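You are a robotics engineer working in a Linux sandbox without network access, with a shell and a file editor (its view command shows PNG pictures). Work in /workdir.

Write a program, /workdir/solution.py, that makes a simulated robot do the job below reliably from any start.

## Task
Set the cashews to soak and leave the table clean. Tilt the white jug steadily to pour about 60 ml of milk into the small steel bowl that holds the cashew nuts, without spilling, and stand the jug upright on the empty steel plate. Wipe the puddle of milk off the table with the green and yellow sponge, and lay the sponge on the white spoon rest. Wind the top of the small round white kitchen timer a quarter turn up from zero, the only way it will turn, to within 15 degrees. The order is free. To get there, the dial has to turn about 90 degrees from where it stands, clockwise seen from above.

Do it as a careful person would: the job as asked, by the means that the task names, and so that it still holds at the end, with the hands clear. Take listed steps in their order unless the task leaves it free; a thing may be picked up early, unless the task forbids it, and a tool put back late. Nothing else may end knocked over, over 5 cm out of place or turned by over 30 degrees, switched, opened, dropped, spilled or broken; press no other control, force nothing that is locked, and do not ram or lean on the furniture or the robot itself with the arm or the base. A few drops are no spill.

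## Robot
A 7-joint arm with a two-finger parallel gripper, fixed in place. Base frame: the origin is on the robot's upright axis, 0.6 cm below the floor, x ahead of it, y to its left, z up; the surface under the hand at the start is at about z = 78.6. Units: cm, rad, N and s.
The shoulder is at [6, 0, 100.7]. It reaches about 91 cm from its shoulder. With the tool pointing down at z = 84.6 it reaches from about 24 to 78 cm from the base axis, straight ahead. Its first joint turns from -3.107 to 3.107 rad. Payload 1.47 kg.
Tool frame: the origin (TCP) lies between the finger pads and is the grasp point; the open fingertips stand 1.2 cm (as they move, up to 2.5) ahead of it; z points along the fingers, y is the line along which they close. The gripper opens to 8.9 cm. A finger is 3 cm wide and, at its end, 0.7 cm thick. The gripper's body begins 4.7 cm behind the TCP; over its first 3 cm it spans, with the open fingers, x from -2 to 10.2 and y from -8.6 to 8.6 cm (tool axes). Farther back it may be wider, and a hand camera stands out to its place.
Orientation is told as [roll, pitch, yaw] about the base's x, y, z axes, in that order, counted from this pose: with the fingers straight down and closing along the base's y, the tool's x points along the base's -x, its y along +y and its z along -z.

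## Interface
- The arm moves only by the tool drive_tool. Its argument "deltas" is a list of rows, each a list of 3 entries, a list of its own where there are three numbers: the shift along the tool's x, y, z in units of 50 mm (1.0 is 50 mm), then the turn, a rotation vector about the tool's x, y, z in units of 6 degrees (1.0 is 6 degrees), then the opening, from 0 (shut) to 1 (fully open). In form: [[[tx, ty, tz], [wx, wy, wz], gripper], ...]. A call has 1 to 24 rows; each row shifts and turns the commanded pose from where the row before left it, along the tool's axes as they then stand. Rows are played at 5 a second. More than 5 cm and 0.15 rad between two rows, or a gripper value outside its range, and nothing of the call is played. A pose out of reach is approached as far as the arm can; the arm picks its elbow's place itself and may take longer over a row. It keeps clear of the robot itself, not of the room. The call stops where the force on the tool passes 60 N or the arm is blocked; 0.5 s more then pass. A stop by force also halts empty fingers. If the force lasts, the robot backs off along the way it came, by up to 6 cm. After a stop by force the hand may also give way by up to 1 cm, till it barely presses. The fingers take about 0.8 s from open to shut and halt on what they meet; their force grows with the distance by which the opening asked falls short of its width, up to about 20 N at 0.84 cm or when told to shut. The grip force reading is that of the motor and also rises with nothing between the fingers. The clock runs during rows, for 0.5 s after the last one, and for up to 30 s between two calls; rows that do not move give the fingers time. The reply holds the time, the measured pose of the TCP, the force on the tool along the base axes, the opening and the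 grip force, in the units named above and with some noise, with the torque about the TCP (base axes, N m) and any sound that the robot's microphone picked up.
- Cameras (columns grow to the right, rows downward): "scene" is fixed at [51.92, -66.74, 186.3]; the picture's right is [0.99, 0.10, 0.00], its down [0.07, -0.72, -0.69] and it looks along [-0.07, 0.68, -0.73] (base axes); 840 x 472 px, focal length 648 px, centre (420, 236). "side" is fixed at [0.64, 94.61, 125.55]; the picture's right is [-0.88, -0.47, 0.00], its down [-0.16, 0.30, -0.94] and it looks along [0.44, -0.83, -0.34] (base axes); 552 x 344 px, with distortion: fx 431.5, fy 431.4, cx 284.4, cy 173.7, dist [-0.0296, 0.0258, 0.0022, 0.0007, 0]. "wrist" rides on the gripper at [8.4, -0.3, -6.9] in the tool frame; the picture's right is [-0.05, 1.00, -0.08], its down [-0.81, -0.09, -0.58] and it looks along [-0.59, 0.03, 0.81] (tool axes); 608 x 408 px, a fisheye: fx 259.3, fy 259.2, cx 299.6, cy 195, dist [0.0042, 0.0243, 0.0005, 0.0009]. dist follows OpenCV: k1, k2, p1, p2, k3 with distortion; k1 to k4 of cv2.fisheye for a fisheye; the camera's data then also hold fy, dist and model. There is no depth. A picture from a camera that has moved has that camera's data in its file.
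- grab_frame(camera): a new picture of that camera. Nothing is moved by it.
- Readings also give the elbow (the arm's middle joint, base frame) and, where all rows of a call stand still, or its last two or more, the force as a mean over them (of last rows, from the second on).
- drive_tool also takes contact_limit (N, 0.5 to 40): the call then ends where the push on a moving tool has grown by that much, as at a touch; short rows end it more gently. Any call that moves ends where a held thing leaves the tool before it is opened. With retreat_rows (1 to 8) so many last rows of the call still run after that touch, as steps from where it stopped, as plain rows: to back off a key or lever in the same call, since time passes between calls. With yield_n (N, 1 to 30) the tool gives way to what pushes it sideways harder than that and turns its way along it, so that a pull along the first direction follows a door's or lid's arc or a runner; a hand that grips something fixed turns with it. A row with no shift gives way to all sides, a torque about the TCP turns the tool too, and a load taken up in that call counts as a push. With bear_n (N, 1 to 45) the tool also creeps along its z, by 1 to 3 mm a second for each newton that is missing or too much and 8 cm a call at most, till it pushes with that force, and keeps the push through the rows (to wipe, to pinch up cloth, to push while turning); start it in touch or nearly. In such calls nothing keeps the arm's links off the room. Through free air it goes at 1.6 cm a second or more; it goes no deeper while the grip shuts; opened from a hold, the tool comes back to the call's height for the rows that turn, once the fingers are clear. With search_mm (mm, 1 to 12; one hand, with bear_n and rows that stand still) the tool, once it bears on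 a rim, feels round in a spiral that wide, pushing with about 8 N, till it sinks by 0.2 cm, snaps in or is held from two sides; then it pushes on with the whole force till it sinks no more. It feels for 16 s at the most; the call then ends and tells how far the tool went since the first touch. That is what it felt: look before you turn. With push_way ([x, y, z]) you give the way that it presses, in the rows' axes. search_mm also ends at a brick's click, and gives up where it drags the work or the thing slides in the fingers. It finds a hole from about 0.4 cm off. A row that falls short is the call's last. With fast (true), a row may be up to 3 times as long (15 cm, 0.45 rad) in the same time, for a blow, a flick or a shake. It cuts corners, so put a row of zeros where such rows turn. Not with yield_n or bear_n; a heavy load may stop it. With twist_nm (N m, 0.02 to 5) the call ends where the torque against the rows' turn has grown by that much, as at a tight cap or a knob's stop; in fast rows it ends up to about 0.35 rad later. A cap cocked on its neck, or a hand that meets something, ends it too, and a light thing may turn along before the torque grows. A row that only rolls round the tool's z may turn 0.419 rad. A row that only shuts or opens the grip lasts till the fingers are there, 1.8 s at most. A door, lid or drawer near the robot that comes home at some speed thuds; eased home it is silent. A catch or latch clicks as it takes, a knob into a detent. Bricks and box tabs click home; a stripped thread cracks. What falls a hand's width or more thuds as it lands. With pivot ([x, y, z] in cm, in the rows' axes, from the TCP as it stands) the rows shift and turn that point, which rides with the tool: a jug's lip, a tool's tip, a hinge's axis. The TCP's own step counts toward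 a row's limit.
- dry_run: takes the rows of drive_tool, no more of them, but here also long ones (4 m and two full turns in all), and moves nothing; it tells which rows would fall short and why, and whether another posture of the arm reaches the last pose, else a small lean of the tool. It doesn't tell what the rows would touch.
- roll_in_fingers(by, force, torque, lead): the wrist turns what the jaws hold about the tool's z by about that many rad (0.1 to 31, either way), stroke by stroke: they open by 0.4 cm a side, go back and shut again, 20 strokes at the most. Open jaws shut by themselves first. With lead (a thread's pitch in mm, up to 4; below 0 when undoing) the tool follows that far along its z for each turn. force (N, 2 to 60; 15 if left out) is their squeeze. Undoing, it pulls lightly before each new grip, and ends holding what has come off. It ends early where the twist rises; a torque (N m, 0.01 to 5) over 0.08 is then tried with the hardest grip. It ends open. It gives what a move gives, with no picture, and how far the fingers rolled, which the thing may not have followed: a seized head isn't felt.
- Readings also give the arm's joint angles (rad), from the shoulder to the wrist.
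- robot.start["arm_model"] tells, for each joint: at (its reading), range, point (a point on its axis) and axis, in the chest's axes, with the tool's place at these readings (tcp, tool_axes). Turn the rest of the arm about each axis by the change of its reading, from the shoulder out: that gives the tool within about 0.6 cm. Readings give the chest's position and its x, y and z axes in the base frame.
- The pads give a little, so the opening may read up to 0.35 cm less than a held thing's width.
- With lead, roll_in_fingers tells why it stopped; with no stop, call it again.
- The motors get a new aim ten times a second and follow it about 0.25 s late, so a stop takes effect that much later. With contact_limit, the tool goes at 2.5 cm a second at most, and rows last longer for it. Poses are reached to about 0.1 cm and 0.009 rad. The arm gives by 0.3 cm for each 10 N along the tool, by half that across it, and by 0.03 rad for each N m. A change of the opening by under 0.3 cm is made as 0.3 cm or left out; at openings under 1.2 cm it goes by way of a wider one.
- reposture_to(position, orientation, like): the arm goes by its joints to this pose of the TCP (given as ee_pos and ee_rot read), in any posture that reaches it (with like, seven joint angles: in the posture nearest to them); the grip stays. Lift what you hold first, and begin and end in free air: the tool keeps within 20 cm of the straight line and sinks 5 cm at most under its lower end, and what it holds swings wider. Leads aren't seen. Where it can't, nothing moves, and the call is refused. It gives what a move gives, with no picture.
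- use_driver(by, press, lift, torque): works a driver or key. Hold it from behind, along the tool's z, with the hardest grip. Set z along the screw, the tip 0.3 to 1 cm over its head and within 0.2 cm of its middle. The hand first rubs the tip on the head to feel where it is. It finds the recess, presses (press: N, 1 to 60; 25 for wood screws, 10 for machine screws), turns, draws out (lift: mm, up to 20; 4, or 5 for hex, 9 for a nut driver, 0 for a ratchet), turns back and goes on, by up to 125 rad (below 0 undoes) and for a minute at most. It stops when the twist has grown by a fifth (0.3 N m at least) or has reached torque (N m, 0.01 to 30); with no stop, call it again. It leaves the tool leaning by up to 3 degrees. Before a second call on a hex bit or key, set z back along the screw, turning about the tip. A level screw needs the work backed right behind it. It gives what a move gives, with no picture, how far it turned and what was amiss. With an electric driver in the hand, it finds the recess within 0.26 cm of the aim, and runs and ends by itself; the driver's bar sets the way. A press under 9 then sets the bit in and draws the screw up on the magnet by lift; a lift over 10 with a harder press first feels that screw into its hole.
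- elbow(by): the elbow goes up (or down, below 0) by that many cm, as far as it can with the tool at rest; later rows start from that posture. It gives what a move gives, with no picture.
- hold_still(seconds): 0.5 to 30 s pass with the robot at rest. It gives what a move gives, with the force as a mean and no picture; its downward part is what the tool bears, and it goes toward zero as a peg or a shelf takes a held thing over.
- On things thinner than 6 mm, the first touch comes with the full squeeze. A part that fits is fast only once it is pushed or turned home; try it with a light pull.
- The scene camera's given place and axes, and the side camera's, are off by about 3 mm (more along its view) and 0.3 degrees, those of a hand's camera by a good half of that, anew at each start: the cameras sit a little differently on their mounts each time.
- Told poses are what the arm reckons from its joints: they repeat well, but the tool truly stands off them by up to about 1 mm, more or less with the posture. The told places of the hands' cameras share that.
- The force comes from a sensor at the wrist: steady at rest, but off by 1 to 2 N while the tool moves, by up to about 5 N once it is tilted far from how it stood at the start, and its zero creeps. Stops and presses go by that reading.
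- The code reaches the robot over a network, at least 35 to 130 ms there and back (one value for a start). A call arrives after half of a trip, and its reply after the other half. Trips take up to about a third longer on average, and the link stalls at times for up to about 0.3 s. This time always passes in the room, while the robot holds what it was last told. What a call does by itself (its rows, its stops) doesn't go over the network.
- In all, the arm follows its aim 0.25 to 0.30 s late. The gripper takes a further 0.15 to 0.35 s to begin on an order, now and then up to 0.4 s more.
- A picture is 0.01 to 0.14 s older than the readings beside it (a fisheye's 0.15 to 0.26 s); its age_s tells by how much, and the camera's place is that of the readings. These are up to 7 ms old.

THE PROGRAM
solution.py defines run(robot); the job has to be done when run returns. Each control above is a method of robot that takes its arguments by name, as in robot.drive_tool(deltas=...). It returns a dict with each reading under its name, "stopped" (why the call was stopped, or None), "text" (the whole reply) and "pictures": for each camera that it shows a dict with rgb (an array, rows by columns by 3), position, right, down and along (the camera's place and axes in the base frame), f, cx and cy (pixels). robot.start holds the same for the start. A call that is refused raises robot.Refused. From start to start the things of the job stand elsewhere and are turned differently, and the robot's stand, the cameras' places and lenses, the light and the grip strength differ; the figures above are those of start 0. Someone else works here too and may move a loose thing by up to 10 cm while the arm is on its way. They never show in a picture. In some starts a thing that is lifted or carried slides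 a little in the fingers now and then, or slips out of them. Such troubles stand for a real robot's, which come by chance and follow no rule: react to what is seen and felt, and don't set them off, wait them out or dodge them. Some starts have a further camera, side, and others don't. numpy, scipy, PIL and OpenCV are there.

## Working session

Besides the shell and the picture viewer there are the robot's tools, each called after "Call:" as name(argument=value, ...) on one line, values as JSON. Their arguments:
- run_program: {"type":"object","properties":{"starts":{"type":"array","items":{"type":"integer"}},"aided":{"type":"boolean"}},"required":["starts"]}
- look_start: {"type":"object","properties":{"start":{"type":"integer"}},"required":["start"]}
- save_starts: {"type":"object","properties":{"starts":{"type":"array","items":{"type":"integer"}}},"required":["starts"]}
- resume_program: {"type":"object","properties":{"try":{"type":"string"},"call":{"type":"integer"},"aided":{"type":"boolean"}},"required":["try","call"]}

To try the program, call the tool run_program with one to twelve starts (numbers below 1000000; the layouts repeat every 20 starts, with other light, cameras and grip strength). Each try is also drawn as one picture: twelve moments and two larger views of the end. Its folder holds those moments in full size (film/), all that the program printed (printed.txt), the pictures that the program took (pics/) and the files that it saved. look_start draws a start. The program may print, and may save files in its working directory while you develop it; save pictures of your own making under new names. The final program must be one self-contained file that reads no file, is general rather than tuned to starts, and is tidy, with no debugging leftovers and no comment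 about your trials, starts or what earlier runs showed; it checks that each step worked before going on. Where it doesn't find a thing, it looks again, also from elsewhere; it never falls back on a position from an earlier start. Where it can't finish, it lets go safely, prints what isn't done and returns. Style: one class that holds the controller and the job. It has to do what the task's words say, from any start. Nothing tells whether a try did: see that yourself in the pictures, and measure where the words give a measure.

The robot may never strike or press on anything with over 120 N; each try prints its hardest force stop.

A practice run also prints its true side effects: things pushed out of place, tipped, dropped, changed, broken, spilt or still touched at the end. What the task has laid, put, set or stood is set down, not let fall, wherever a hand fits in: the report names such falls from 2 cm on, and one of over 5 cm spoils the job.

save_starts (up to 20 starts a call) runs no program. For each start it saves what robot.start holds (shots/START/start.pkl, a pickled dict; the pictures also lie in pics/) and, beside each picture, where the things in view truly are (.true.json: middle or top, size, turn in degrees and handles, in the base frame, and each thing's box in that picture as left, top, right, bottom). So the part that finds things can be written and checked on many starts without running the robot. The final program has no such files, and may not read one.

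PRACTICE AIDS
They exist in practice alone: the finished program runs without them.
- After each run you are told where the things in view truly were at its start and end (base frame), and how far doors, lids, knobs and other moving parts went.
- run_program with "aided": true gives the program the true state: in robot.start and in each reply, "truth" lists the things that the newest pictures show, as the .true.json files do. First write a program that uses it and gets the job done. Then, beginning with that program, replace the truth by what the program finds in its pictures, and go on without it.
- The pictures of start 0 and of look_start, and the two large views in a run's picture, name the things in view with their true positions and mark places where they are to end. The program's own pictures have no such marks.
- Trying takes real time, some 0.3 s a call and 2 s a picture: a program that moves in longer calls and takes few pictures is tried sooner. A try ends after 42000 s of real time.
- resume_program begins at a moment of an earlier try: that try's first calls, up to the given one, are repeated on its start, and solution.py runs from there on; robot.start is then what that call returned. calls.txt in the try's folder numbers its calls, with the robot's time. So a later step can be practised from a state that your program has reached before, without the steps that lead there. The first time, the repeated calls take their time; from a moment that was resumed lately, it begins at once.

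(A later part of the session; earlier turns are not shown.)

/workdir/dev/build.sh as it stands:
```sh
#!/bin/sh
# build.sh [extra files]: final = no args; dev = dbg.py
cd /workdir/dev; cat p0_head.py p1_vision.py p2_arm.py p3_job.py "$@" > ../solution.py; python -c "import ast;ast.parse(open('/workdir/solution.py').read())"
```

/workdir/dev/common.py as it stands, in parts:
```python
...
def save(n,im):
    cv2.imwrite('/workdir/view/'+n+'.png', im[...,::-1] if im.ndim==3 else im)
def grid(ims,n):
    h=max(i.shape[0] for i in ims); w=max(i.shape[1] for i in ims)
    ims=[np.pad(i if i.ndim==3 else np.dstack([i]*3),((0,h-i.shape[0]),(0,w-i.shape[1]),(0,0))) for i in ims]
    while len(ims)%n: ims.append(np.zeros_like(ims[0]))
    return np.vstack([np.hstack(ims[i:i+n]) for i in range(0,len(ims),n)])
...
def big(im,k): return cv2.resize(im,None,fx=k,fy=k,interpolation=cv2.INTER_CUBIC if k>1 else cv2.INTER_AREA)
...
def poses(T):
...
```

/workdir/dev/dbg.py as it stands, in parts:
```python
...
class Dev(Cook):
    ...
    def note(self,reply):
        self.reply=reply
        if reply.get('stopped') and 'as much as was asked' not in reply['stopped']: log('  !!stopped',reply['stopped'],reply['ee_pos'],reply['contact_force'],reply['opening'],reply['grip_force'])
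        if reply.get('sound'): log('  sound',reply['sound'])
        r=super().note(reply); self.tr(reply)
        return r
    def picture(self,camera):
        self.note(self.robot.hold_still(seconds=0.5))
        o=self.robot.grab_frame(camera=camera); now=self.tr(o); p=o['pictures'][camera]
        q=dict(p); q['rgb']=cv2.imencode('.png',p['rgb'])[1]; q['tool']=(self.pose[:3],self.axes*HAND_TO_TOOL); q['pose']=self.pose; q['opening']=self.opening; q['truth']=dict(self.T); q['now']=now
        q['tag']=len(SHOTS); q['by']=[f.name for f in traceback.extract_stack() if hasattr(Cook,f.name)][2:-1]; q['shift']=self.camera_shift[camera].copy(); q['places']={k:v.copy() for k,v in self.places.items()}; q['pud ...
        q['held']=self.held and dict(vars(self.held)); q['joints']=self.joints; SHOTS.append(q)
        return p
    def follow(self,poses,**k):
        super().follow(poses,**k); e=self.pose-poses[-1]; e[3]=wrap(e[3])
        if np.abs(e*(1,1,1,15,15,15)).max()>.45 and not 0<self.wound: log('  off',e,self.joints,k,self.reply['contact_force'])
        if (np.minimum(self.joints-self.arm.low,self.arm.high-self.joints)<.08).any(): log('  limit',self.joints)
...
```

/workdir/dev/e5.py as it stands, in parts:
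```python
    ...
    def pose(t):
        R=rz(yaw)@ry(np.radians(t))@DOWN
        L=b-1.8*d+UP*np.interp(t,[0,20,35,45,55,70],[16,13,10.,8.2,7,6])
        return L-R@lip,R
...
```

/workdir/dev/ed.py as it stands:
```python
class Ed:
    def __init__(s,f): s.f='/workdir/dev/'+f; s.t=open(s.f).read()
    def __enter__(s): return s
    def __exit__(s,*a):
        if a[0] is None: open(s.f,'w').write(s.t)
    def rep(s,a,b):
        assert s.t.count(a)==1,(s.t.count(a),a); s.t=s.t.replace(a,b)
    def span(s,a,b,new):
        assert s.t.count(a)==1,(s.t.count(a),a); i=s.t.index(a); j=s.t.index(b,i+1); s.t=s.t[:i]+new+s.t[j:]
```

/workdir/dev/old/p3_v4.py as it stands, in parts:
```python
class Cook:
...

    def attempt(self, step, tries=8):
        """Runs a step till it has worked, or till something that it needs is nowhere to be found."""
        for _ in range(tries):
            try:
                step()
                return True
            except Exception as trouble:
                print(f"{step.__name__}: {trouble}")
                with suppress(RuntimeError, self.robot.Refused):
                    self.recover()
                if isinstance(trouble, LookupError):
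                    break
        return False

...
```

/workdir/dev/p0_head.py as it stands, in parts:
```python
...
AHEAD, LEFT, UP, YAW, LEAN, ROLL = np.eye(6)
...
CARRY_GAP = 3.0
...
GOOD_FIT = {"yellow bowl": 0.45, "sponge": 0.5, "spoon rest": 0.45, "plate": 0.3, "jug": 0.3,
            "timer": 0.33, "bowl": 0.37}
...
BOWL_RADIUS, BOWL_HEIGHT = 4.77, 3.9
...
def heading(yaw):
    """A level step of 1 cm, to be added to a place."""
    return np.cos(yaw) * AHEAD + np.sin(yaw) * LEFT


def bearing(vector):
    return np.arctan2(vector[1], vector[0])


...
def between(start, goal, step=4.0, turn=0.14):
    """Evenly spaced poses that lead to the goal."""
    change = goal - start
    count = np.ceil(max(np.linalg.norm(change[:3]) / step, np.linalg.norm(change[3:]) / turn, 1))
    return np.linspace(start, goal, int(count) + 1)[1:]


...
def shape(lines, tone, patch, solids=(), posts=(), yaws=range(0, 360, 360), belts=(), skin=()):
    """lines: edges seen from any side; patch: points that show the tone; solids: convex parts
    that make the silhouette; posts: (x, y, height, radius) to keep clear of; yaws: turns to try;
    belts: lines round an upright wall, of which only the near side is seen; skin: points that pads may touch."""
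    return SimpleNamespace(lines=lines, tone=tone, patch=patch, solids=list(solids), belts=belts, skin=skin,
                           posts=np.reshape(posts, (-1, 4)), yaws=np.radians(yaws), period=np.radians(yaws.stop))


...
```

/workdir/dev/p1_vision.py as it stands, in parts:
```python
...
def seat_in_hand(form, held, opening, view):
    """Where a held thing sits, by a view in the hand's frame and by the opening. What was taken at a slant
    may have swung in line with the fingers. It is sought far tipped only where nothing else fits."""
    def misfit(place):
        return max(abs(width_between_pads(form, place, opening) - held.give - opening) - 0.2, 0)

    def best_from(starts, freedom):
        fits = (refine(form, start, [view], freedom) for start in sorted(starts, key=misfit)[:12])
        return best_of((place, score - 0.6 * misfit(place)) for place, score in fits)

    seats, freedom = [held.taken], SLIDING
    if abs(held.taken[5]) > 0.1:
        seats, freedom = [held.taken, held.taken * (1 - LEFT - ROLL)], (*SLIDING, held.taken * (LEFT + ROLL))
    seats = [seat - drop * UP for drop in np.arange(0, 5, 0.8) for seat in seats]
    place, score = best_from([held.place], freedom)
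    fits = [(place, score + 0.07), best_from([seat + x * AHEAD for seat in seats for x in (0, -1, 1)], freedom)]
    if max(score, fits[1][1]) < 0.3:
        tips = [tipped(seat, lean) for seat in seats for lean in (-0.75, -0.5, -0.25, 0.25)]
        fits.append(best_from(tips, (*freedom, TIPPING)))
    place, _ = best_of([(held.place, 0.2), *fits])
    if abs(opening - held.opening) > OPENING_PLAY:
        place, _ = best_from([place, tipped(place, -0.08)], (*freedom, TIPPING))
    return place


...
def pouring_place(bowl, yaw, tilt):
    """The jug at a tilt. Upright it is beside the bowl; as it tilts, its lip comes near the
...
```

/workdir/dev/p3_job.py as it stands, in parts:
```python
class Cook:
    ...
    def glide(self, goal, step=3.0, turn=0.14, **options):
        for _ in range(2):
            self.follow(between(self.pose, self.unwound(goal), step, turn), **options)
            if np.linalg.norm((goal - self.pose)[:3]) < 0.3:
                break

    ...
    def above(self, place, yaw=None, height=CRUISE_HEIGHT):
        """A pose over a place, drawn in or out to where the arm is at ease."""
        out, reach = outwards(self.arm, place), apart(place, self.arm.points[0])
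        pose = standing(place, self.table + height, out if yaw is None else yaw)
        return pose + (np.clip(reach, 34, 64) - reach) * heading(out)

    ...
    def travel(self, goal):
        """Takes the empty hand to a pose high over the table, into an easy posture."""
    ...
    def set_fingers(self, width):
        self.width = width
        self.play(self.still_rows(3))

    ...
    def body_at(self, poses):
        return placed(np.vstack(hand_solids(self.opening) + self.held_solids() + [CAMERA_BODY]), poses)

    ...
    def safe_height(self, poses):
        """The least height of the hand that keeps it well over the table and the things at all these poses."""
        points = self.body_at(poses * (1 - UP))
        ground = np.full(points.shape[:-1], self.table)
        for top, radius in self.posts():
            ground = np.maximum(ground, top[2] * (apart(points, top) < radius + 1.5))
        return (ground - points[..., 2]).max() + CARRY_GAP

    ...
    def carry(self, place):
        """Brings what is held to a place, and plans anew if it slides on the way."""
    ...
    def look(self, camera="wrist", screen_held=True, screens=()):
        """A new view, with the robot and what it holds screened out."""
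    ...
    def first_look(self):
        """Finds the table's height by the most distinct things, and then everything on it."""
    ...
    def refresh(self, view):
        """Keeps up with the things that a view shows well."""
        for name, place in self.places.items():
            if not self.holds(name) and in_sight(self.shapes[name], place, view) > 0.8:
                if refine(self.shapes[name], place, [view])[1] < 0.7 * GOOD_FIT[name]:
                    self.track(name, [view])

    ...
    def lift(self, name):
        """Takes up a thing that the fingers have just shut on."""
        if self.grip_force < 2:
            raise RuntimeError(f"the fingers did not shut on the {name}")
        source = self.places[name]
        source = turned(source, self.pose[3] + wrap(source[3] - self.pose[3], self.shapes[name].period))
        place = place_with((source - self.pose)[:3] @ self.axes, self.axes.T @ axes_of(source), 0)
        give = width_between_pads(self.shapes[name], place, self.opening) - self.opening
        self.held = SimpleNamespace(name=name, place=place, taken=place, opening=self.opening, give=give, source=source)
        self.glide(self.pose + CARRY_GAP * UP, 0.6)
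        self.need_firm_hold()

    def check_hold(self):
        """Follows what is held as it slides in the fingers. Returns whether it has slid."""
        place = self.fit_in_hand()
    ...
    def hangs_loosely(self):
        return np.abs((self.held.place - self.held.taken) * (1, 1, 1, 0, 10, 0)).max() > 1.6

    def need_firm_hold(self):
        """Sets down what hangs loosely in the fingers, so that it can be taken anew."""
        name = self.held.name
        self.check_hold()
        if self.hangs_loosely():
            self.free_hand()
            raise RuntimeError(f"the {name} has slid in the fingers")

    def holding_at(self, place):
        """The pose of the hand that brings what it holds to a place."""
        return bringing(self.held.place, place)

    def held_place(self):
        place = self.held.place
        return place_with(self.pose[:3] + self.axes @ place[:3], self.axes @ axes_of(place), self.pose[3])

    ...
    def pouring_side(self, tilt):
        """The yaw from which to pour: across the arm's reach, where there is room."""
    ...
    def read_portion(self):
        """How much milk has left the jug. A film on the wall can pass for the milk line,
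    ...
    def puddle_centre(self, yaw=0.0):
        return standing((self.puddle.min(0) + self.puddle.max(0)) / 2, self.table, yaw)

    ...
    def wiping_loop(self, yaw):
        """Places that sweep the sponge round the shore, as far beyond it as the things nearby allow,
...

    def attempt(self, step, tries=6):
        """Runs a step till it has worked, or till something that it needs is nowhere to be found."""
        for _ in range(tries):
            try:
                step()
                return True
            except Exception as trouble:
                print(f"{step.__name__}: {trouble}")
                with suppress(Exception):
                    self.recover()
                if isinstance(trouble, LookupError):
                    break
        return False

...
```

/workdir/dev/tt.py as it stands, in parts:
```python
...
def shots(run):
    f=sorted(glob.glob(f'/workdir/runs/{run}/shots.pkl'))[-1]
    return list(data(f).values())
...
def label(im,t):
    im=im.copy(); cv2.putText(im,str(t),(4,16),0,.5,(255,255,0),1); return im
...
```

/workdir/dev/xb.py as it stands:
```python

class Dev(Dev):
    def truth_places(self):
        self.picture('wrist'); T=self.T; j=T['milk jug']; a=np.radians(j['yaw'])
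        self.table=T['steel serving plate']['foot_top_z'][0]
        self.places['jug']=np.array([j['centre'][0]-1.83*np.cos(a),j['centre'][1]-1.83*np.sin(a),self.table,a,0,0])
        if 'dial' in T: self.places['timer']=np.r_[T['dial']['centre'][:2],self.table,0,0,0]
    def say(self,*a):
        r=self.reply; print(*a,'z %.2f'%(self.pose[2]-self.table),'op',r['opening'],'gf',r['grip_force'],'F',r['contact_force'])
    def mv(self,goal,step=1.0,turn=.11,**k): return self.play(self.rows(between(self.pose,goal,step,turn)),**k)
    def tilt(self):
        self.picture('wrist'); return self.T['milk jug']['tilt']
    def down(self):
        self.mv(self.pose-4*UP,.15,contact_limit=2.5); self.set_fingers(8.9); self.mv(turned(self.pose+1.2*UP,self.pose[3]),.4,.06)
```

```bash
cd /workdir/dev
cat > x11.py <<'E'

class Dev(Dev):
    def rel(self,tag):
        self.picture('wrist'); j=self.T['milk jug']; c=(np.array(j['centre'])-self.pose[:3])@self.axes
        print(' ',tag,'t%.0f'%self.reply['clock'],'tilt',j['tilt'],'c',np.round(c,1).tolist(),'op',self.opening,'gf',self.grip_force); return j['tilt']
    def work(self):
        self.truth_places(); j=self.places['jug']; self.travel(self.above(j,j[3]))
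        for x,z in ((5.0,7.65),(5.1,7.0)):
            self.truth_places(); j=self.places['jug']; g=j+x*heading(j[3])+z*UP
            self.glide(g+6*UP); self.set_fingers(4.0); self.glide(g,.6,contact_limit=6); self.set_fingers(2.2); self.set_fingers(0)
            print('grasp',x,z); self.rel('shut'); p=self.pose+1.5*UP
            self.mv(p,.4)
            if self.rel('lift')<12:
                p=p+1.5*UP; self.mv(p,.5); s=np.sign(self.joints[6])
                self.held=SimpleNamespace(name='jug',place=-x*AHEAD-z*UP,taken=-x*AHEAD-z*UP,opening=self.opening,give=0); q=self.held_place()
                for _ in range(2):
                    self.follow([self.holding_at(a) for a in between(q,q+s*.5*YAW+2*UP+4*heading(q[3]),1.5,.11)]); self.follow([self.holding_at(a) for a in between(self.held_place(),q,1.5,.11)])
                self.rel('moved'); self.note(self.robot.hold_still(seconds=10))
                if self.rel('waited')<12:
                    self.mv(p+2*UP+.42*LEAN,1,.04); self.rel('24deg'); self.mv(p,1,.06); self.rel('back')
                self.held=None
            self.mv(self.pose-4*UP,.15,contact_limit=2.5); self.set_fingers(4); self.mv(self.pose+6*UP); self.rel('down')
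E
./build.sh dbg.py xb.py x11.py
```

```text
(no output)
```

Call:
run_program(starts=[69,85,76,80], aided=true)

```text
start 69: the program ran to its end; ended at 97 s after 63 calls; force stops 0; side effects: spilled 27 ml or g; something was spilt; the hand isn't clear of milk jug; picture: runs/032_start69/film.png
truly, at the start (base frame, cm): milk jug middle [38.1, -36.9, 82.4], turned 162.0 degrees; cashew bowl middle [45.6, -21.8, 79.5], turned 91.0 degrees; steel serving plate middle [67.1, -22.6, 78.6], turned -84.0 degrees; sponge middle [37.9, 3.1, 79.1]; spoon rest middle [66.4, -5.8, 78.9], turned -176.0 degrees; dial middle [38.0, 30.1, 82.2], turned to 0.0 degrees (shut 0.0, open 355.0); cashew middle [43.6, -21.9, 78.2], turned -157.0 degrees; cashew middle [45.7, -23.9, 78.2], turned -69.0 degrees; cashew middle [46.0, -22.6, 78.4], turned -66.0 degrees; cashew middle [45.6, -21.3, 78.2], turned 118.0 degrees; cashew middle [45.5, -19.6, 78.2], turned 109.0 degrees; cashew middle [47.7, -21.7, 78.2], turned 22.0 degrees
truly, at the end (base frame, cm): milk jug middle [38.7, -37.2, 82.4], turned 161.0 degrees; cashew bowl middle [45.6, -21.8, 79.5], turned 91.0 degrees; steel serving plate middle [67.1, -22.6, 78.6], turned -84.0 degrees; sponge middle [37.9, 3.1, 79.1]; spoon rest middle [66.4, -5.8, 78.9], turned -176.0 degrees; dial middle [38.0, 30.1, 82.2], turned to 0.0 degrees (shut 0.0, open 355.0); cashew middle [45.7, -23.9, 78.2], turned -69.0 degrees; cashew middle [43.6, -21.9, 78.2], turned -157.0 degrees; cashew middle [46.0, -22.6, 78.4], turned -66.0 degrees; cashew middle [45.6, -21.3, 78.2], turned 118.0 degrees; cashew middle [47.7, -21.7, 78.2], turned 22.0 degrees; cashew middle [45.5, -19.6, 78.2], turned 109.0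 degrees; wooden spatula middle [69.4, -38.3, 78.0], turned 0.0 degrees
truly, parts that move: dial turns from 0 (shut) to 355 (open) degrees: 0 at the start, 0 to 0 on the way, 0 at the end
grasp 5.0 7.65
  shut t14 tilt 0 c [-3.2, -0.0, -2.6] op 1.52 gf 28.2
  lift t17 tilt 6 c [-2.9, 0.1, -2.8] op 1.47 gf 27.8
  moved t26 tilt 5 c [-2.9, -0.0, -2.8] op 1.47 gf 27.8
  waited t38 tilt 5 c [-2.9, -0.0, -2.8] op 1.47 gf 28.0
  24deg t42 tilt 30 c [-3.0, -0.0, -2.8] op 1.47 gf 27.8
  back t45 tilt 6 c [-3.0, 0.0, -2.8] op 1.47 gf 28.4
  down t54 tilt 0 c [-3.5, -0.0, -9.2] op 3.96 gf 0.1
grasp 5.1 7.0
  shut t65 tilt 0 c [-3.3, -0.0, -1.8] op 1.24 gf 27.9
  lift t67 tilt 11 c [-3.4, 0.0, -2.7] op 1.24 gf 27.6
  moved t76 tilt 23 c [-3.1, -0.0, -3.6] op 1.24 gf 28.1
  waited t88 tilt 23 c [-3.1, -0.0, -3.6] op 1.24 gf 27.4
  down t97 tilt 0 c [-3.5, 0.0, -8.3] op 4.05 gf 0.1

start 85: the program ran to its end; ended at 107 s after 69 calls; force stops 0; side effects: the hand isn't clear of milk jug; picture: runs/032_start85/film.png
truly, at the start (base frame, cm): milk jug middle [57.0, -3.9, 82.8], turned 151.0 degrees; cashew bowl middle [45.0, 7.7, 79.9], turned -62.0 degrees; steel serving plate middle [64.8, 24.1, 79.0], turned -40.0 degrees; sponge middle [14.1, 32.3, 79.5]; spoon rest middle [54.5, 39.4, 79.3], turned -134.0 degrees; dial middle [1.3, 43.7, 82.6], turned to 0.0 degrees (shut 0.0, open 355.0); cashew middle [43.2, 6.7, 78.6], turned -130.0 degrees; cashew middle [44.3, 8.2, 78.8], turned 142.0 degrees; cashew middle [45.3, 7.3, 78.6], turned -35.0 degrees; cashew middle [46.1, 5.8, 78.6], turned -44.0 degrees; cashew middle [43.9, 9.5, 78.6], turned 139.0 degrees; cashew middle [46.7, 8.7, 78.6], turned 50.0 degrees
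truly, at the end (base frame, cm): milk jug middle [57.1, -3.6, 82.8], turned 152.0 degrees; cashew bowl middle [45.0, 7.7, 79.9], turned -62.0 degrees; steel serving plate middle [64.8, 24.1, 79.0], turned -40.0 degrees; sponge middle [14.1, 32.3, 79.5]; spoon rest middle [54.5, 39.4, 79.3], turned -134.0 degrees; dial middle [1.3, 43.7, 82.6], turned to 0.0 degrees (shut 0.0, open 355.0); cashew middle [46.1, 5.8, 78.6], turned -44.0 degrees; cashew middle [45.3, 7.3, 78.6], turned -35.0 degrees; cashew middle [46.7, 8.7, 78.6], turned 50.0 degrees; cashew middle [43.2, 6.7, 78.6], turned -130.0 degrees; cashew middle [44.3, 8.2, 78.8], turned 142.0 degrees; cashew middle [43.9, 9.5, 78.6], turned 139.0 degrees; wooden spatula middle [80.7, 19.1, 78.4], turned 47.0 degrees
truly, parts that move: dial turns from 0 (shut) to 355 (open) degrees: 0 at the start, 0 to 0 on the way, 0 at the end
grasp 5.0 7.65
  shut t15 tilt 0 c [-3.1, -0.0, -2.6] op 1.6 gf 24.4
  lift t18 tilt 2 c [-2.9, -0.1, -2.6] op 1.56 gf 24.0
  moved t27 tilt 2 c [-3.0, -0.0, -2.6] op 1.56 gf 23.7
  waited t39 tilt 2 c [-3.0, -0.0, -2.7] op 1.56 gf 23.4
  24deg t43 tilt 26 c [-3.0, -0.1, -2.7] op 1.56 gf 23.9
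  back t46 tilt 2 c [-3.0, -0.0, -2.6] op 1.56 gf 24.1
  down t56 tilt 0 c [-3.1, -0.2, -8.9] op 4.0 gf 0.0
grasp 5.1 7.0
  shut t66 tilt 0 c [-3.2, -0.1, -1.9] op 1.52 gf 23.4
  lift t69 tilt 2 c [-3.2, -0.1, -1.9] op 1.52 gf 23.4
  moved t78 tilt 2 c [-3.2, -0.1, -1.9] op 1.52 gf 23.8
  waited t90 tilt 2 c [-3.2, -0.1, -1.9] op 1.52 gf 23.3
  24deg t94 tilt 26 c [-3.2, -0.1, -2.0] op 1.52 gf 23.6
  back t98 tilt 2 c [-3.1, -0.1, -2.0] op 1.52 gf 23.5
  down t107 tilt 0 c [-3.3, -0.0, -8.2] op 3.96 gf 0.1

start 76: the program ran to its end; ended at 114 s after 69 calls; force stops 0; side effects: the hand isn't clear of milk jug; picture: runs/032_start76/film.png
truly, at the start (base frame, cm): milk jug middle [53.2, -2.6, 83.8], turned -94.0 degrees; cashew bowl middle [51.1, 17.8, 80.8], turned 145.0 degrees; steel serving plate middle [67.7, 28.2, 80.0], turned -51.0 degrees; sponge middle [23.2, 41.2, 80.4]; spoon rest middle [57.1, 41.1, 80.2], turned -136.0 degrees; dial middle [5.3, 45.3, 83.5], turned to 0.0 degrees (shut 0.0, open 355.0); plantain slice middle [41.6, 47.9, 80.1]; plantain slice middle [41.3, 50.9, 80.5]; plantain slice middle [39.0, 52.8, 79.7]; kitchen timer middle [5.3, 45.3, 80.5], turned 35.0 degrees; plantain slice middle [39.8, 54.9, 80.8]; power key middle [18.8, 64.1, 84.7], slid to -0.0 (shut 0.0, open 0.1); plantain slice middle [45.0, 49.9, 79.7]; yellow bowl middle [43.5, 53.7, 81.3], turned -43.0 degrees; menu key middle [16.9, 65.8, 84.7], slid to -0.0 (shut 0.0, open 0.1); plantain slice middle [43.6, 53.5, 79.8]
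truly, at the end (base frame, cm): milk jug middle [53.2, -2.9, 83.8], turned -93.0 degrees; cashew bowl middle [51.1, 17.8, 80.8], turned 145.0 degrees; steel serving plate middle [67.7, 28.2, 80.0], turned -51.0 degrees; sponge middle [23.2, 41.2, 80.4]; spoon rest middle [57.1, 41.1, 80.2], turned -136.0 degrees; dial middle [5.3, 45.3, 83.5], turned to 0.0 degrees (shut 0.0, open 355.0); cashew middle [50.0, 16.2, 79.6], turned -103.0 degrees; cashew middle [52.9, 16.7, 79.6], turned -14.0 degrees; cashew middle [52.0, 17.6, 79.7], turned -11.0 degrees; cashew middle [50.7, 18.1, 79.6], turned 172.0 degrees; cashew middle [49.3, 19.0, 79.6], turned 163.0 degrees; cashew middle [52.3, 19.5, 79.6], turned 77.0 degrees; wooden spatula middle [83.6, 21.9, 79.3], turned 45.0 degrees
truly, parts that move: dial turns from 0 (shut) to 355 (open) degrees: 0 at the start, 0 to 0 on the way, 0 at the end; power key slides from 0 (shut) to 1 (open) mm: -0 at the start, -0 to -0 on the way, -0 at the end; menu key slides from 0 (shut) to 1 (open) mm: -0 at the start, -0 to -0 on the way, -0 at the end
grasp 5.0 7.65
  shut t19 tilt 0 c [-3.2, -0.0, -2.6] op 1.52 gf 28.3
  lift t22 tilt 4 c [-3.0, -0.0, -2.8] op 1.52 gf 27.6
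  moved t31 tilt 4 c [-3.0, -0.0, -2.8] op 1.52 gf 27.3
  waited t43 tilt 4 c [-3.0, 0.0, -2.8] op 1.52 gf 27.6
  24deg t47 tilt 28 c [-3.0, -0.0, -2.8] op 1.52 gf 27.8
  back t50 tilt 4 c [-3.0, 0.0, -2.8] op 1.52 gf 27.8
  down t60 tilt 0 c [-3.1, 0.2, -9.0] op 3.98 gf 0.0
grasp 5.1 7.0
  shut t71 tilt 0 c [-3.3, -0.0, -1.9] op 1.52 gf 26.9
  lift t74 tilt 2 c [-3.2, -0.0, -2.1] op 1.52 gf 27.7
  moved t84 tilt 2 c [-3.2, -0.1, -2.1] op 1.52 gf 28.0
  waited t96 tilt 2 c [-3.2, -0.1, -2.1] op 1.52 gf 27.1
  24deg t100 tilt 26 c [-3.2, 0.0, -2.1] op 1.52 gf 26.8
  back t103 tilt 2 c [-3.2, 0.0, -2.1] op 1.52 gf 27.0
  down t113 tilt 0 c [-3.2, -0.0, -8.2] op 3.98 gf 0.1

start 80: the program ran to its end; ended at 109 s after 69 calls; force stops 0; side effects: the hand isn't clear of milk jug; picture: runs/032_start80/film.png
truly, at the start (base frame, cm): milk jug middle [61.3, 1.1, 83.6], turned -166.0 degrees; cashew bowl middle [50.1, 13.7, 80.6], turned -180.0 degrees; steel serving plate middle [70.8, 27.8, 79.8], turned -42.0 degrees; sponge middle [38.4, 38.8, 80.2]; spoon rest middle [59.7, 42.2, 80.0], turned -149.0 degrees; dial middle [25.7, 32.6, 83.4], turned to 0.0 degrees (shut 0.0, open 355.0); cashew middle [50.1, 11.7, 79.4], turned -68.0 degrees; cashew middle [47.9, 13.6, 79.4], turned -162.0 degrees; cashew middle [49.6, 13.7, 79.4], turned -153.0 degrees; cashew middle [50.9, 14.1, 79.5], turned 24.0 degrees
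truly, at the end (base frame, cm): milk jug middle [61.6, 1.2, 83.6], turned -168.0 degrees; cashew bowl middle [50.1, 13.7, 80.6], turned -180.0 degrees; steel serving plate middle [70.8, 27.8, 79.8], turned -42.0 degrees; sponge middle [38.4, 38.8, 80.2]; spoon rest middle [59.7, 42.2, 80.0], turned -149.0 degrees; dial middle [25.7, 32.6, 83.4], turned to 0.0 degrees (shut 0.0, open 355.0); cashew middle [50.1, 11.7, 79.4], turned -68.0 degrees; cashew middle [52.2, 13.8, 79.4], turned 21.0 degrees; cashew middle [50.9, 14.1, 79.5], turned 24.0 degrees; cashew middle [49.6, 13.7, 79.4], turned -153.0 degrees; cashew middle [47.9, 13.6, 79.4], turned -162.0 degrees; cashew middle [50.0, 15.8, 79.4], turned 112.0 degrees; wooden spatula middle [87.0, 22.0, 79.1], turned 44.0 degrees
truly, parts that move: dial turns from 0 (shut) to 355 (open) degrees: 0 at the start, 0 to 0 on the way, 0 at the end
grasp 5.0 7.65
  shut t16 tilt 0 c [-3.1, 0.0, -2.6] op 1.59 gf 27.8
  lift t19 tilt 1 c [-3.0, -0.1, -2.7] op 1.59 gf 27.4
  moved t28 tilt 10 c [-2.9, 0.0, -3.1] op 1.4 gf 28.0
  waited t40 tilt 10 c [-2.9, 0.0, -3.1] op 1.4 gf 27.7
  24deg t44 tilt 34 c [-2.9, -0.0, -3.1] op 1.4 gf 27.3
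  back t47 tilt 10 c [-2.9, -0.0, -3.1] op 1.4 gf 28.0
  down t56 tilt 0 c [-3.3, -0.2, -9.7] op 4.0 gf 0.0
grasp 5.1 7.0
  shut t66 tilt 0 c [-3.2, -0.0, -2.0] op 1.52 gf 27.3
  lift t69 tilt 0 c [-3.3, 0.0, -2.0] op 1.52 gf 27.3
  moved t78 tilt 1 c [-3.2, 0.0, -2.0] op 1.52 gf 27.4
  waited t90 tilt 2 c [-3.1, 0.0, -2.0] op 1.52 gf 27.3
  24deg t94 tilt 25 c [-3.1, -0.0, -2.0] op 1.52 gf 27.2
  back t98 tilt 2 c [-3.1, -0.0, -2.0] op 1.52 gf 27.3
  down t109 tilt 0 c [-3.3, 0.1, -8.0] op 3.96 gf 0.1
```

```bash
cd /workdir/dev
cat > x11.py <<'E'

class Dev(Dev):
    def rel(self,tag):
        self.picture('wrist'); j=self.T['milk jug']; c=(np.array(j['centre'])-self.pose[:3])@self.axes
        self.txt+=f" | {tag} {j['tilt']} ({c[0]:.1f},{c[2]:.1f}) {self.opening}"; return j['tilt']
    def work(self):
        self.truth_places(); j=self.places['jug']; self.travel(self.above(j,j[3]))
        for x,z,lean in ((4.85,7.4,0),(5.1,7.4,0),(4.85,7.1,0),(4.85,7.7,0),(4.7,7.4,0),(4.7,7.4,.15),(5.25,7.7,-.2),(5.3,7.5,-.3)):
            self.truth_places(); j=self.places['jug']; h=heading(j[3]); g=j+x*h+z*UP+lean*LEAN; self.txt=f'{x} {z} {lean}'
            self.glide(g+5*UP+.6*h); self.set_fingers(3.2); self.glide(g+.6*h,1); self.set_fingers(2.3); self.mv(g,.15); self.set_fingers(0)
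            self.rel('shut'); p=self.pose+1.5*UP
            self.mv(p,.4)
            if self.rel('lift')<9:
                for step in (2.5,4.9):
                    self.mv(p+2*step*UP,step); self.mv(p,step)
                    if self.rel('jerk')>9: break
            self.mv(self.pose-3*UP,.15,contact_limit=2.5); self.set_fingers(3.2); self.mv(self.pose+5*UP+.6*h); print(self.txt)
E
./build.sh dbg.py xb.py x11.py
```

```text
(no output)
```

Call:
run_program(starts=[69,85], aided=true)

```text
start 69: the program ran to its end; ended at 227 s after 165 calls; force stops 1, the hardest at 60 N; side effects: milk jug tipped; spilled 179 ml or g; something was spilt; picture: runs/033_start69/film.png
truly, at the start (base frame, cm): milk jug middle [38.1, -36.9, 82.4], turned 162.0 degrees; cashew bowl middle [45.6, -21.8, 79.5], turned 91.0 degrees; steel serving plate middle [67.1, -22.6, 78.6], turned -84.0 degrees; sponge middle [37.9, 3.1, 79.1]; spoon rest middle [66.4, -5.8, 78.9], turned -176.0 degrees; dial middle [38.0, 30.1, 82.2], turned to 0.0 degrees (shut 0.0, open 355.0); cashew middle [43.6, -21.9, 78.2], turned -157.0 degrees; cashew middle [45.7, -23.9, 78.2], turned -69.0 degrees; cashew middle [46.0, -22.6, 78.4], turned -66.0 degrees; cashew middle [45.6, -21.3, 78.2], turned 118.0 degrees; cashew middle [45.5, -19.6, 78.2], turned 109.0 degrees; cashew middle [47.7, -21.7, 78.2], turned 22.0 degrees
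truly, at the end (base frame, cm): milk jug middle [40.2, -31.8, 82.9], turned 176.0 degrees; cashew bowl middle [45.6, -21.8, 79.5], turned 91.0 degrees; steel serving plate middle [67.1, -22.6, 78.6], turned -84.0 degrees; sponge middle [37.9, 3.1, 79.1]; spoon rest middle [66.4, -5.8, 78.9], turned -176.0 degrees; dial middle [38.0, 30.1, 82.2], turned to 0.0 degrees (shut 0.0, open 355.0); cashew middle [43.6, -21.9, 78.2], turned -157.0 degrees; cashew middle [45.7, -23.9, 78.2], turned -69.0 degrees; cashew middle [46.0, -22.6, 78.4], turned -66.0 degrees; cashew middle [45.6, -21.3, 78.2], turned 118.0 degrees; cashew middle [45.5, -19.6, 78.2], turned 109.0 degrees; cashew middle [47.7, -21.7, 78.2], turned 22.0 degrees; wooden spatula middle [69.4, -38.3, 78.0], turned 0.0 degrees
truly, parts that move: dial turns from 0 (shut) to 355 (open) degrees: 0 at the start, 0 to 0 on the way, 0 at the end
4.85 7.4 0 | shut 0 (4.2,-2.3) 0.0 | lift 0 (4.2,-3.8) 0.0 | jerk 0 (4.2,-3.8) 0.0 | jerk 0 (4.2,-3.8) 0.0
5.1 7.4 0 | shut 0 (-5.4,-2.4) 1.24 | lift 10 (-5.3,-3.2) 1.24
4.85 7.1 0 | shut 0 (-3.1,-2.0) 1.56 | lift 1 (-3.2,-2.1) 1.56 | jerk 1 (-3.1,-2.1) 1.56 | jerk 1 (-3.2,-2.1) 1.56
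4.85 7.7 0 | shut 0 (-3.2,-2.7) 1.56 | lift 4 (-3.0,-2.8) 1.52 | jerk 4 (-2.9,-2.8) 1.52 | jerk 5 (-3.0,-2.7) 1.52
4.7 7.4 0 | shut 0 (-3.0,-2.5) 1.61 | lift 1 (-3.1,-2.5) 1.56 | jerk 88 (1.4,-6.1) 1.24
4.7 7.4 0.15 | shut 88 (-6.4,-1.0) 0.0 | lift 88 (-6.6,-2.5) 0.0
5.25 7.7 -0.2 | shut 88 (-4.4,-3.1) 0.0 | lift 88 (-4.1,-4.6) 0.0
5.3 7.5 -0.3 | shut 88 (-4.5,-3.2) 0.0 | lift 88 (-4.0,-4.6) 0.0

start 85: the program ran to its end; ended at 228 s after 195 calls; force stops 0; side effects: the hand isn't clear of milk jug; picture: runs/033_start85/film.png
truly, at the start (base frame, cm): milk jug middle [57.0, -3.9, 82.8], turned 151.0 degrees; cashew bowl middle [45.0, 7.7, 79.9], turned -62.0 degrees; steel serving plate middle [64.8, 24.1, 79.0], turned -40.0 degrees; sponge middle [14.1, 32.3, 79.5]; spoon rest middle [54.5, 39.4, 79.3], turned -134.0 degrees; dial middle [1.3, 43.7, 82.6], turned to 0.0 degrees (shut 0.0, open 355.0); cashew middle [43.2, 6.7, 78.6], turned -130.0 degrees; cashew middle [44.3, 8.2, 78.8], turned 142.0 degrees; cashew middle [45.3, 7.3, 78.6], turned -35.0 degrees; cashew middle [46.1, 5.8, 78.6], turned -44.0 degrees; cashew middle [43.9, 9.5, 78.6], turned 139.0 degrees; cashew middle [46.7, 8.7, 78.6], turned 50.0 degrees
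truly, at the end (base frame, cm): milk jug middle [59.0, -3.7, 82.8], turned 154.0 degrees; cashew bowl middle [45.0, 7.7, 79.9], turned -62.0 degrees; steel serving plate middle [64.8, 24.1, 79.0], turned -40.0 degrees; sponge middle [14.1, 32.3, 79.5]; spoon rest middle [54.5, 39.4, 79.3], turned -134.0 degrees; dial middle [1.3, 43.7, 82.6], turned to 0.0 degrees (shut 0.0, open 355.0); cashew middle [46.1, 5.8, 78.6], turned -44.0 degrees; cashew middle [45.3, 7.3, 78.6], turned -35.0 degrees; cashew middle [46.7, 8.7, 78.6], turned 50.0 degrees; cashew middle [43.2, 6.7, 78.6], turned -130.0 degrees; cashew middle [44.3, 8.2, 78.8], turned 142.0 degrees; wooden spatula middle [80.7, 19.1, 78.4], turned 47.0 degrees
truly, parts that move: dial turns from 0 (shut) to 355 (open) degrees: 0 at the start, 0 to 0 on the way, 0 at the end
4.85 7.4 0 | shut 0 (-3.1,-2.4) 1.6 | lift 0 (-3.0,-2.4) 1.6 | jerk 0 (-3.1,-2.3) 1.6 | jerk 0 (-3.0,-2.4) 1.6
5.1 7.4 0 | shut 0 (-3.2,-2.3) 1.56 | lift 3 (-3.0,-2.5) 1.52 | jerk 2 (-3.0,-2.4) 1.52 | jerk 2 (-3.1,-2.5) 1.52
4.85 7.1 0 | shut 0 (-3.2,-2.1) 1.56 | lift 0 (-3.2,-2.0) 1.56 | jerk 0 (-3.2,-2.0) 1.56 | jerk 0 (-3.2,-1.9) 1.56
4.85 7.7 0 | shut 0 (-3.1,-2.7) 1.6 | lift 1 (-3.0,-2.7) 1.6 | jerk 1 (-3.0,-2.7) 1.6 | jerk 1 (-3.0,-2.7) 1.6
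4.7 7.4 0 | shut 0 (-3.1,-2.4) 1.6 | lift 1 (-3.0,-2.4) 1.6 | jerk 0 (-3.1,-2.4) 1.6 | jerk 1 (-3.1,-2.3) 1.6
4.7 7.4 0.15 | shut 0 (-3.3,-2.0) 1.72 | lift 4 (-3.1,-2.1) 1.72 | jerk 4 (-3.1,-2.1) 1.72 | jerk 4 (-3.1,-2.1) 1.72
5.25 7.7 -0.2 | shut 0 (-2.8,-3.3) 1.36 | lift 1 (-2.8,-3.4) 1.36 | jerk 1 (-2.8,-3.3) 1.36 | jerk 1 (-2.8,-3.3) 1.36
5.3 7.5 -0.3 | shut 0 (-2.8,-3.3) 1.2 | lift 0 (-2.7,-3.4) 1.2 | jerk 0 (-2.8,-3.4) 1.2 | jerk 0 (-2.8,-3.4) 1.2
```

```bash
cd /workdir/runs; cut -c1-220 033_start69/log.txt | head -20; cd ../dev; python - <<'E'
from tt import *
S=shots('033_start69')
for s in S[:12]: print(s['tag'],np.round(s['pose'][:4],2),s['truth']['milk jug']['centre'],s['truth']['milk jug']['yaw'],'milk jug' in s['now'])
save('a',grid([label(big(S[k]['rgb'],.7),k) for k in (1,2,3,6,7,8)],3))
E
```

```text
  !!MOVED milk jug [38.1, -36.9, 82.4] [34.4, -30.4, 82.4] 162.0 -94.0 hand [34.88, -35.8, 84.75, -0.86, -0.0, -0.0]
  !!MOVED milk jug [34.4, -30.4, 82.4] [32.5, -30.8, 82.4] -94.0 -100.0 hand [35.18, -35.94, 84.78, 1.74, 0.0, 0.0]
  !!MOVED milk jug [32.5, -30.8, 82.4] [32.9, -28.8, 82.4] -100.0 -101.0 hand [32.57, -35.01, 89.31, -0.51, -0.0, 0.0]
  !!MOVED milk jug [32.9, -28.3, 83.9] [32.1, -32.6, 84.4] -99.0 -95.0 hand [32.36, -31.35, 91.36, -1.73, -0.01, 0.0]
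  !!stopped stopped in row 2: the force on the tool passed its limit at 60 N (the readings are from after the stop); the commanded pose is now the measured one [32.75, -32.0, 89.2] [0.0, 0.0, 0.5] 1.24 27.8
  !!MOVED milk jug [32.1, -32.6, 84.4] [32.5, -33.4, 83.1] -95.0 -101.0 hand [32.75, -32.0, 89.2, -1.73, -0.0, 0.0]
  !!MOVED milk jug [32.5, -33.3, 83.1] [33.2, -33.7, 82.9] -99.0 176.0 hand [32.87, -31.93, 89.32, -1.73, -0.0, 0.0]
  !!MOVED milk jug [33.2, -33.7, 82.9] [34.4, -33.8, 82.9] 176.0 177.0 hand [29.7, -33.51, 84.83, -3.21, 0.15, 0.0]
  !!MOVED milk jug [34.4, -33.8, 82.9] [36.4, -32.3, 82.9] 177.0 176.0 hand [30.01, -33.54, 84.79, -0.61, 0.15, -0.0]
  limit [-2.34, 1.7, 1.97, 2.35, -1.4, 1.75, -3.04]
  !!MOVED milk jug [36.6, -32.0, 82.9] [37.8, -32.0, 82.9] 175.0 176.0 hand [32.55, -31.51, 85.1, 3.05, -0.2, -0.0]
  limit [-2.41, 1.77, 1.84, 2.42, -1.52, 1.7, -3.06]
  limit [-2.36, 1.76, 1.95, 2.38, -1.45, 1.67, -3.06]
  off [-0.18, 0.01, 0.55, -0.03, 0.01, -0.01] [-2.38, 1.91, 1.86, 2.42, -1.6, 1.73, -3.06] {} [0.3, 0.0, 0.5]
  limit [-2.38, 1.91, 1.86, 2.42, -1.6, 1.73, -3.06]
  off [-0.18, 0.01, 0.57, -0.03, 0.01, -0.01] [-2.38, 1.91, 1.86, 2.42, -1.6, 1.73, -3.06] {} [0.1, 0.0, 0.3]
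  limit [-2.38, 1.91, 1.86, 2.42, -1.6, 1.73, -3.06]
  !!MOVED milk jug [39.0, -31.9, 82.9] [39.8, -31.8, 82.9] 176.0 176.0 hand [34.59, -31.87, 84.65, 3.04, -0.29, -0.01]
0 [ 37.57 -27.05 110.29  -3.14] [38.1, -36.9, 82.4] 162.0 True
1 [ 39.86 -37.48  96.38  -3.45] [38.1, -36.9, 82.4] 162.0 True
2 [ 35.23 -36.    84.71   2.83] [32.5, -30.8, 82.4] -100.0 True
3 [ 35.25 -36.01  86.21   2.83] [32.5, -30.8, 82.4] -100.0 True
4 [ 35.29 -35.96  86.19   2.83] [32.5, -30.8, 82.4] -100.0 True
5 [ 35.24 -35.94  86.17   2.83] [32.5, -30.8, 82.4] -100.0 True
6 [ 34.64 -35.81  88.12   2.83] [32.5, -30.8, 82.4] -100.0 True
7 [ 31.96 -34.05  84.82  -1.75] [32.9, -28.8, 82.4] -101.0 True
8 [ 31.93 -34.    86.32  -1.75] [32.9, -28.8, 83.1] -101.0 True
9 [ 31.86 -34.59  89.81  -1.75] [32.8, -28.8, 82.4] -101.0 True
10 [ 32.16 -31.78  84.51  -1.76] [32.8, -28.7, 82.5] -101.0 True
11 [ 32.17 -31.79  86.04  -1.76] [32.8, -28.7, 83.9] -101.0 True
```

View /workdir/view/a.png

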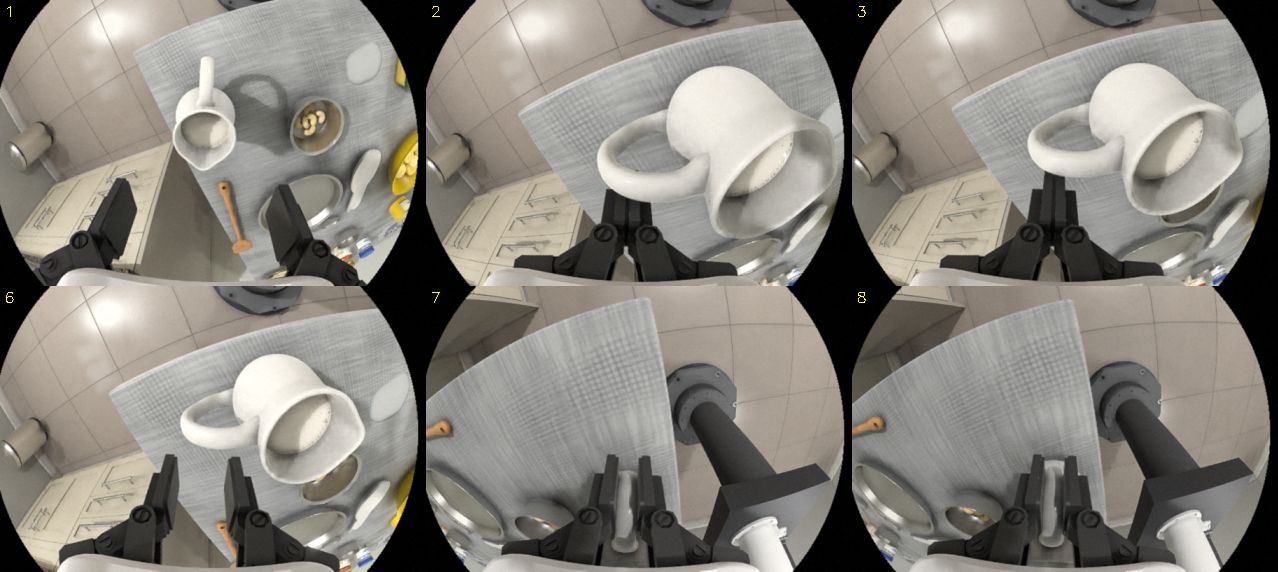

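```bash
cd /workdir/dev
grep -n "check_hold\|grip_jug" ../runs/027_start69/log.txt ../runs/028_start69/log.txt | cut -c9-150 | head -40; grep -n "failed_lifts\|def hangs_loosely\|def safe_height\|def read_portion" p3_job.py
```

```text
028_start69/log.txt:6:58.0 #9 grip_jug ->  5.98 7.15 27.5 [0.4, -0.3, 0.7]
028_start69/log.txt:7:60.7 #10 check_hold -> True [0.06, -0.05, -8.9, -0.19, 0.0, 0.0] op 6.12 28.1 true-est [-0.03, -0.11, 0.05] 0 est [0.0, 
028_start69/log.txt:8:62.1 #11 check_hold -> False [0.06, -0.05, -8.9, -0.19, 0.0, 0.0] op 6.12 27.6 true-est [-0.02, -0.12, 0.05] 0 est [0.02
028_start69/log.txt:16:96.0 #15 grip_jug ->  6.03 7.59 27.3 [0.4, 0.4, 3.8]
028_start69/log.txt:17:98.6 #16 check_hold -> False [0.1, -0.87, -5.99, -0.19, 0.05, -0.22] op 7.52 26.9 true-est [0.09, 0.18, -0.01] 2 est [0
028_start69/log.txt:22:112.6 #18 check_hold -> False [0.1, -0.87, -5.99, -0.19, 0.05, -0.22] op 7.52 27.1 true-est [-0.22, 0.05, -0.08] 2 est 
028_start69/log.txt:26:143.2 #20 check_hold -> True [0.02, -0.59, -6.03, -0.2, 0.05, -0.15] op 7.47 27.9 true-est [-0.05, -0.1, -0.02] 30 est 
028_start69/log.txt:31:185.9 #22 check_hold -> False [0.02, -0.59, -6.03, -0.2, 0.05, -0.15] op 7.47 27.0 true-est [-0.12, -0.08, -0.02] 2 est
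028_start69/log.txt:41:226.4 #30 check_hold -> False [-0.06, -0.04, -3.0, -0.0, -0.0, -0.0] op 4.71 7.2 true-est [0.0, 0.04, -0.22] None est [
028_start69/log.txt:44:231.3 #32 check_hold -> False [-0.06, -0.04, -3.0, -0.0, -0.0, -0.0] op 4.71 7.1 true-est [0.08, -0.03, -0.3] None est 
028_start69/log.txt:52:260.7 #35 check_hold -> False [-0.06, -0.04, -3.0, -0.0, -0.0, -0.0] op 4.71 6.7 true-est [0.02, 0.04, -0.31] None est 
15:        self.failed_lifts = 0
147:    def safe_height(self, poses):
412:    def hangs_loosely(self):
482:        side = self.plate_side() if self.failed_lifts > 1 else 0
511:            self.failed_lifts += 1
599:    def read_portion(self):
```

```bash
cd /workdir/dev; python - <<'E'
from ed import Ed
with Ed('p3_job.py') as e:
    e.rep('''    def hangs_loosely(self):
        return np.abs((self.held.place - self.held.taken) * (1, 1, 1, 0, 10, 0)).max() > 1.6
''','''    def hangs_loosely(self):
        """Whether what is held has slid too far. A grasp at a slant has nothing to spare."""
        slide = np.abs((self.held.place - self.held.taken) * (1, 1, 1, 0, 10, 0)).max()
        return slide > (0 if self.held.slanted else 1.6)
''')
    e.rep('''        self.held = SimpleNamespace(name=name, place=place, taken=place, opening=self.opening, give=give, source=source)
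''','''        self.held = SimpleNamespace(name=name, source=source, taken=place, place=place, opening=self.opening,
                                    give=give, slanted=abs(place[5]) > 0.1)
''')
    e.rep('''        """The least height of the hand that keeps it well over the table and the things at all these poses."""
        points = self.body_at(poses * (1 - UP))
        ground = np.full(points.shape[:-1], self.table)
''','''        """The least height of the hand that keeps it well over the things at all these poses,
        and over the bowl wherever that may have been moved."""
        points = self.body_at(poses * (1 - UP))
        ground = np.full(points.shape[:-1], self.table + BOWL_HEIGHT + 0.8 - CARRY_GAP)
''')
    e.rep('''        self.need_firm_hold()
        loop, _ = self.wiping_loop(yaw)
''','''        self.need_firm_hold()
        self.refresh(self.look())
        loop, _ = self.wiping_loop(yaw)
''')
    e.rep('def attempt(self, step, tries=6)','def attempt(self, step, tries=8)')
with Ed('p1_vision.py') as e:
    e.rep('    if abs(held.taken[5]) > 0.1:\n','    if held.slanted:\n')
E
cat > x12.py <<'E'

GOOD_FIT['real']=.37
class Dev(Dev):
    def seek(self,names,views): super().seek([n for n in names if n!='real'],views)
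    def bring_jug_to_bowl(self,tilt):
        self.places['real']=self.places['bowl']; self.shapes['real']=self.shapes['bowl']
        c=self.puddle_centre(); self.places['bowl']=c+3*heading(bearing(c-self.places['real']))
        place=pouring_place(self.places['bowl'],self.pouring_side(tilt),0.); self.carry(place); return place[3]
    def work(self):
        self.first_look(); self.attempt(self.soak_cashews,1); print('milk',self.milk)
        self.note(self.robot.hold_still(seconds=15)); print('late',self.read_portion())
E
./build.sh dbg.py x12.py
```

```text
(no output)
```

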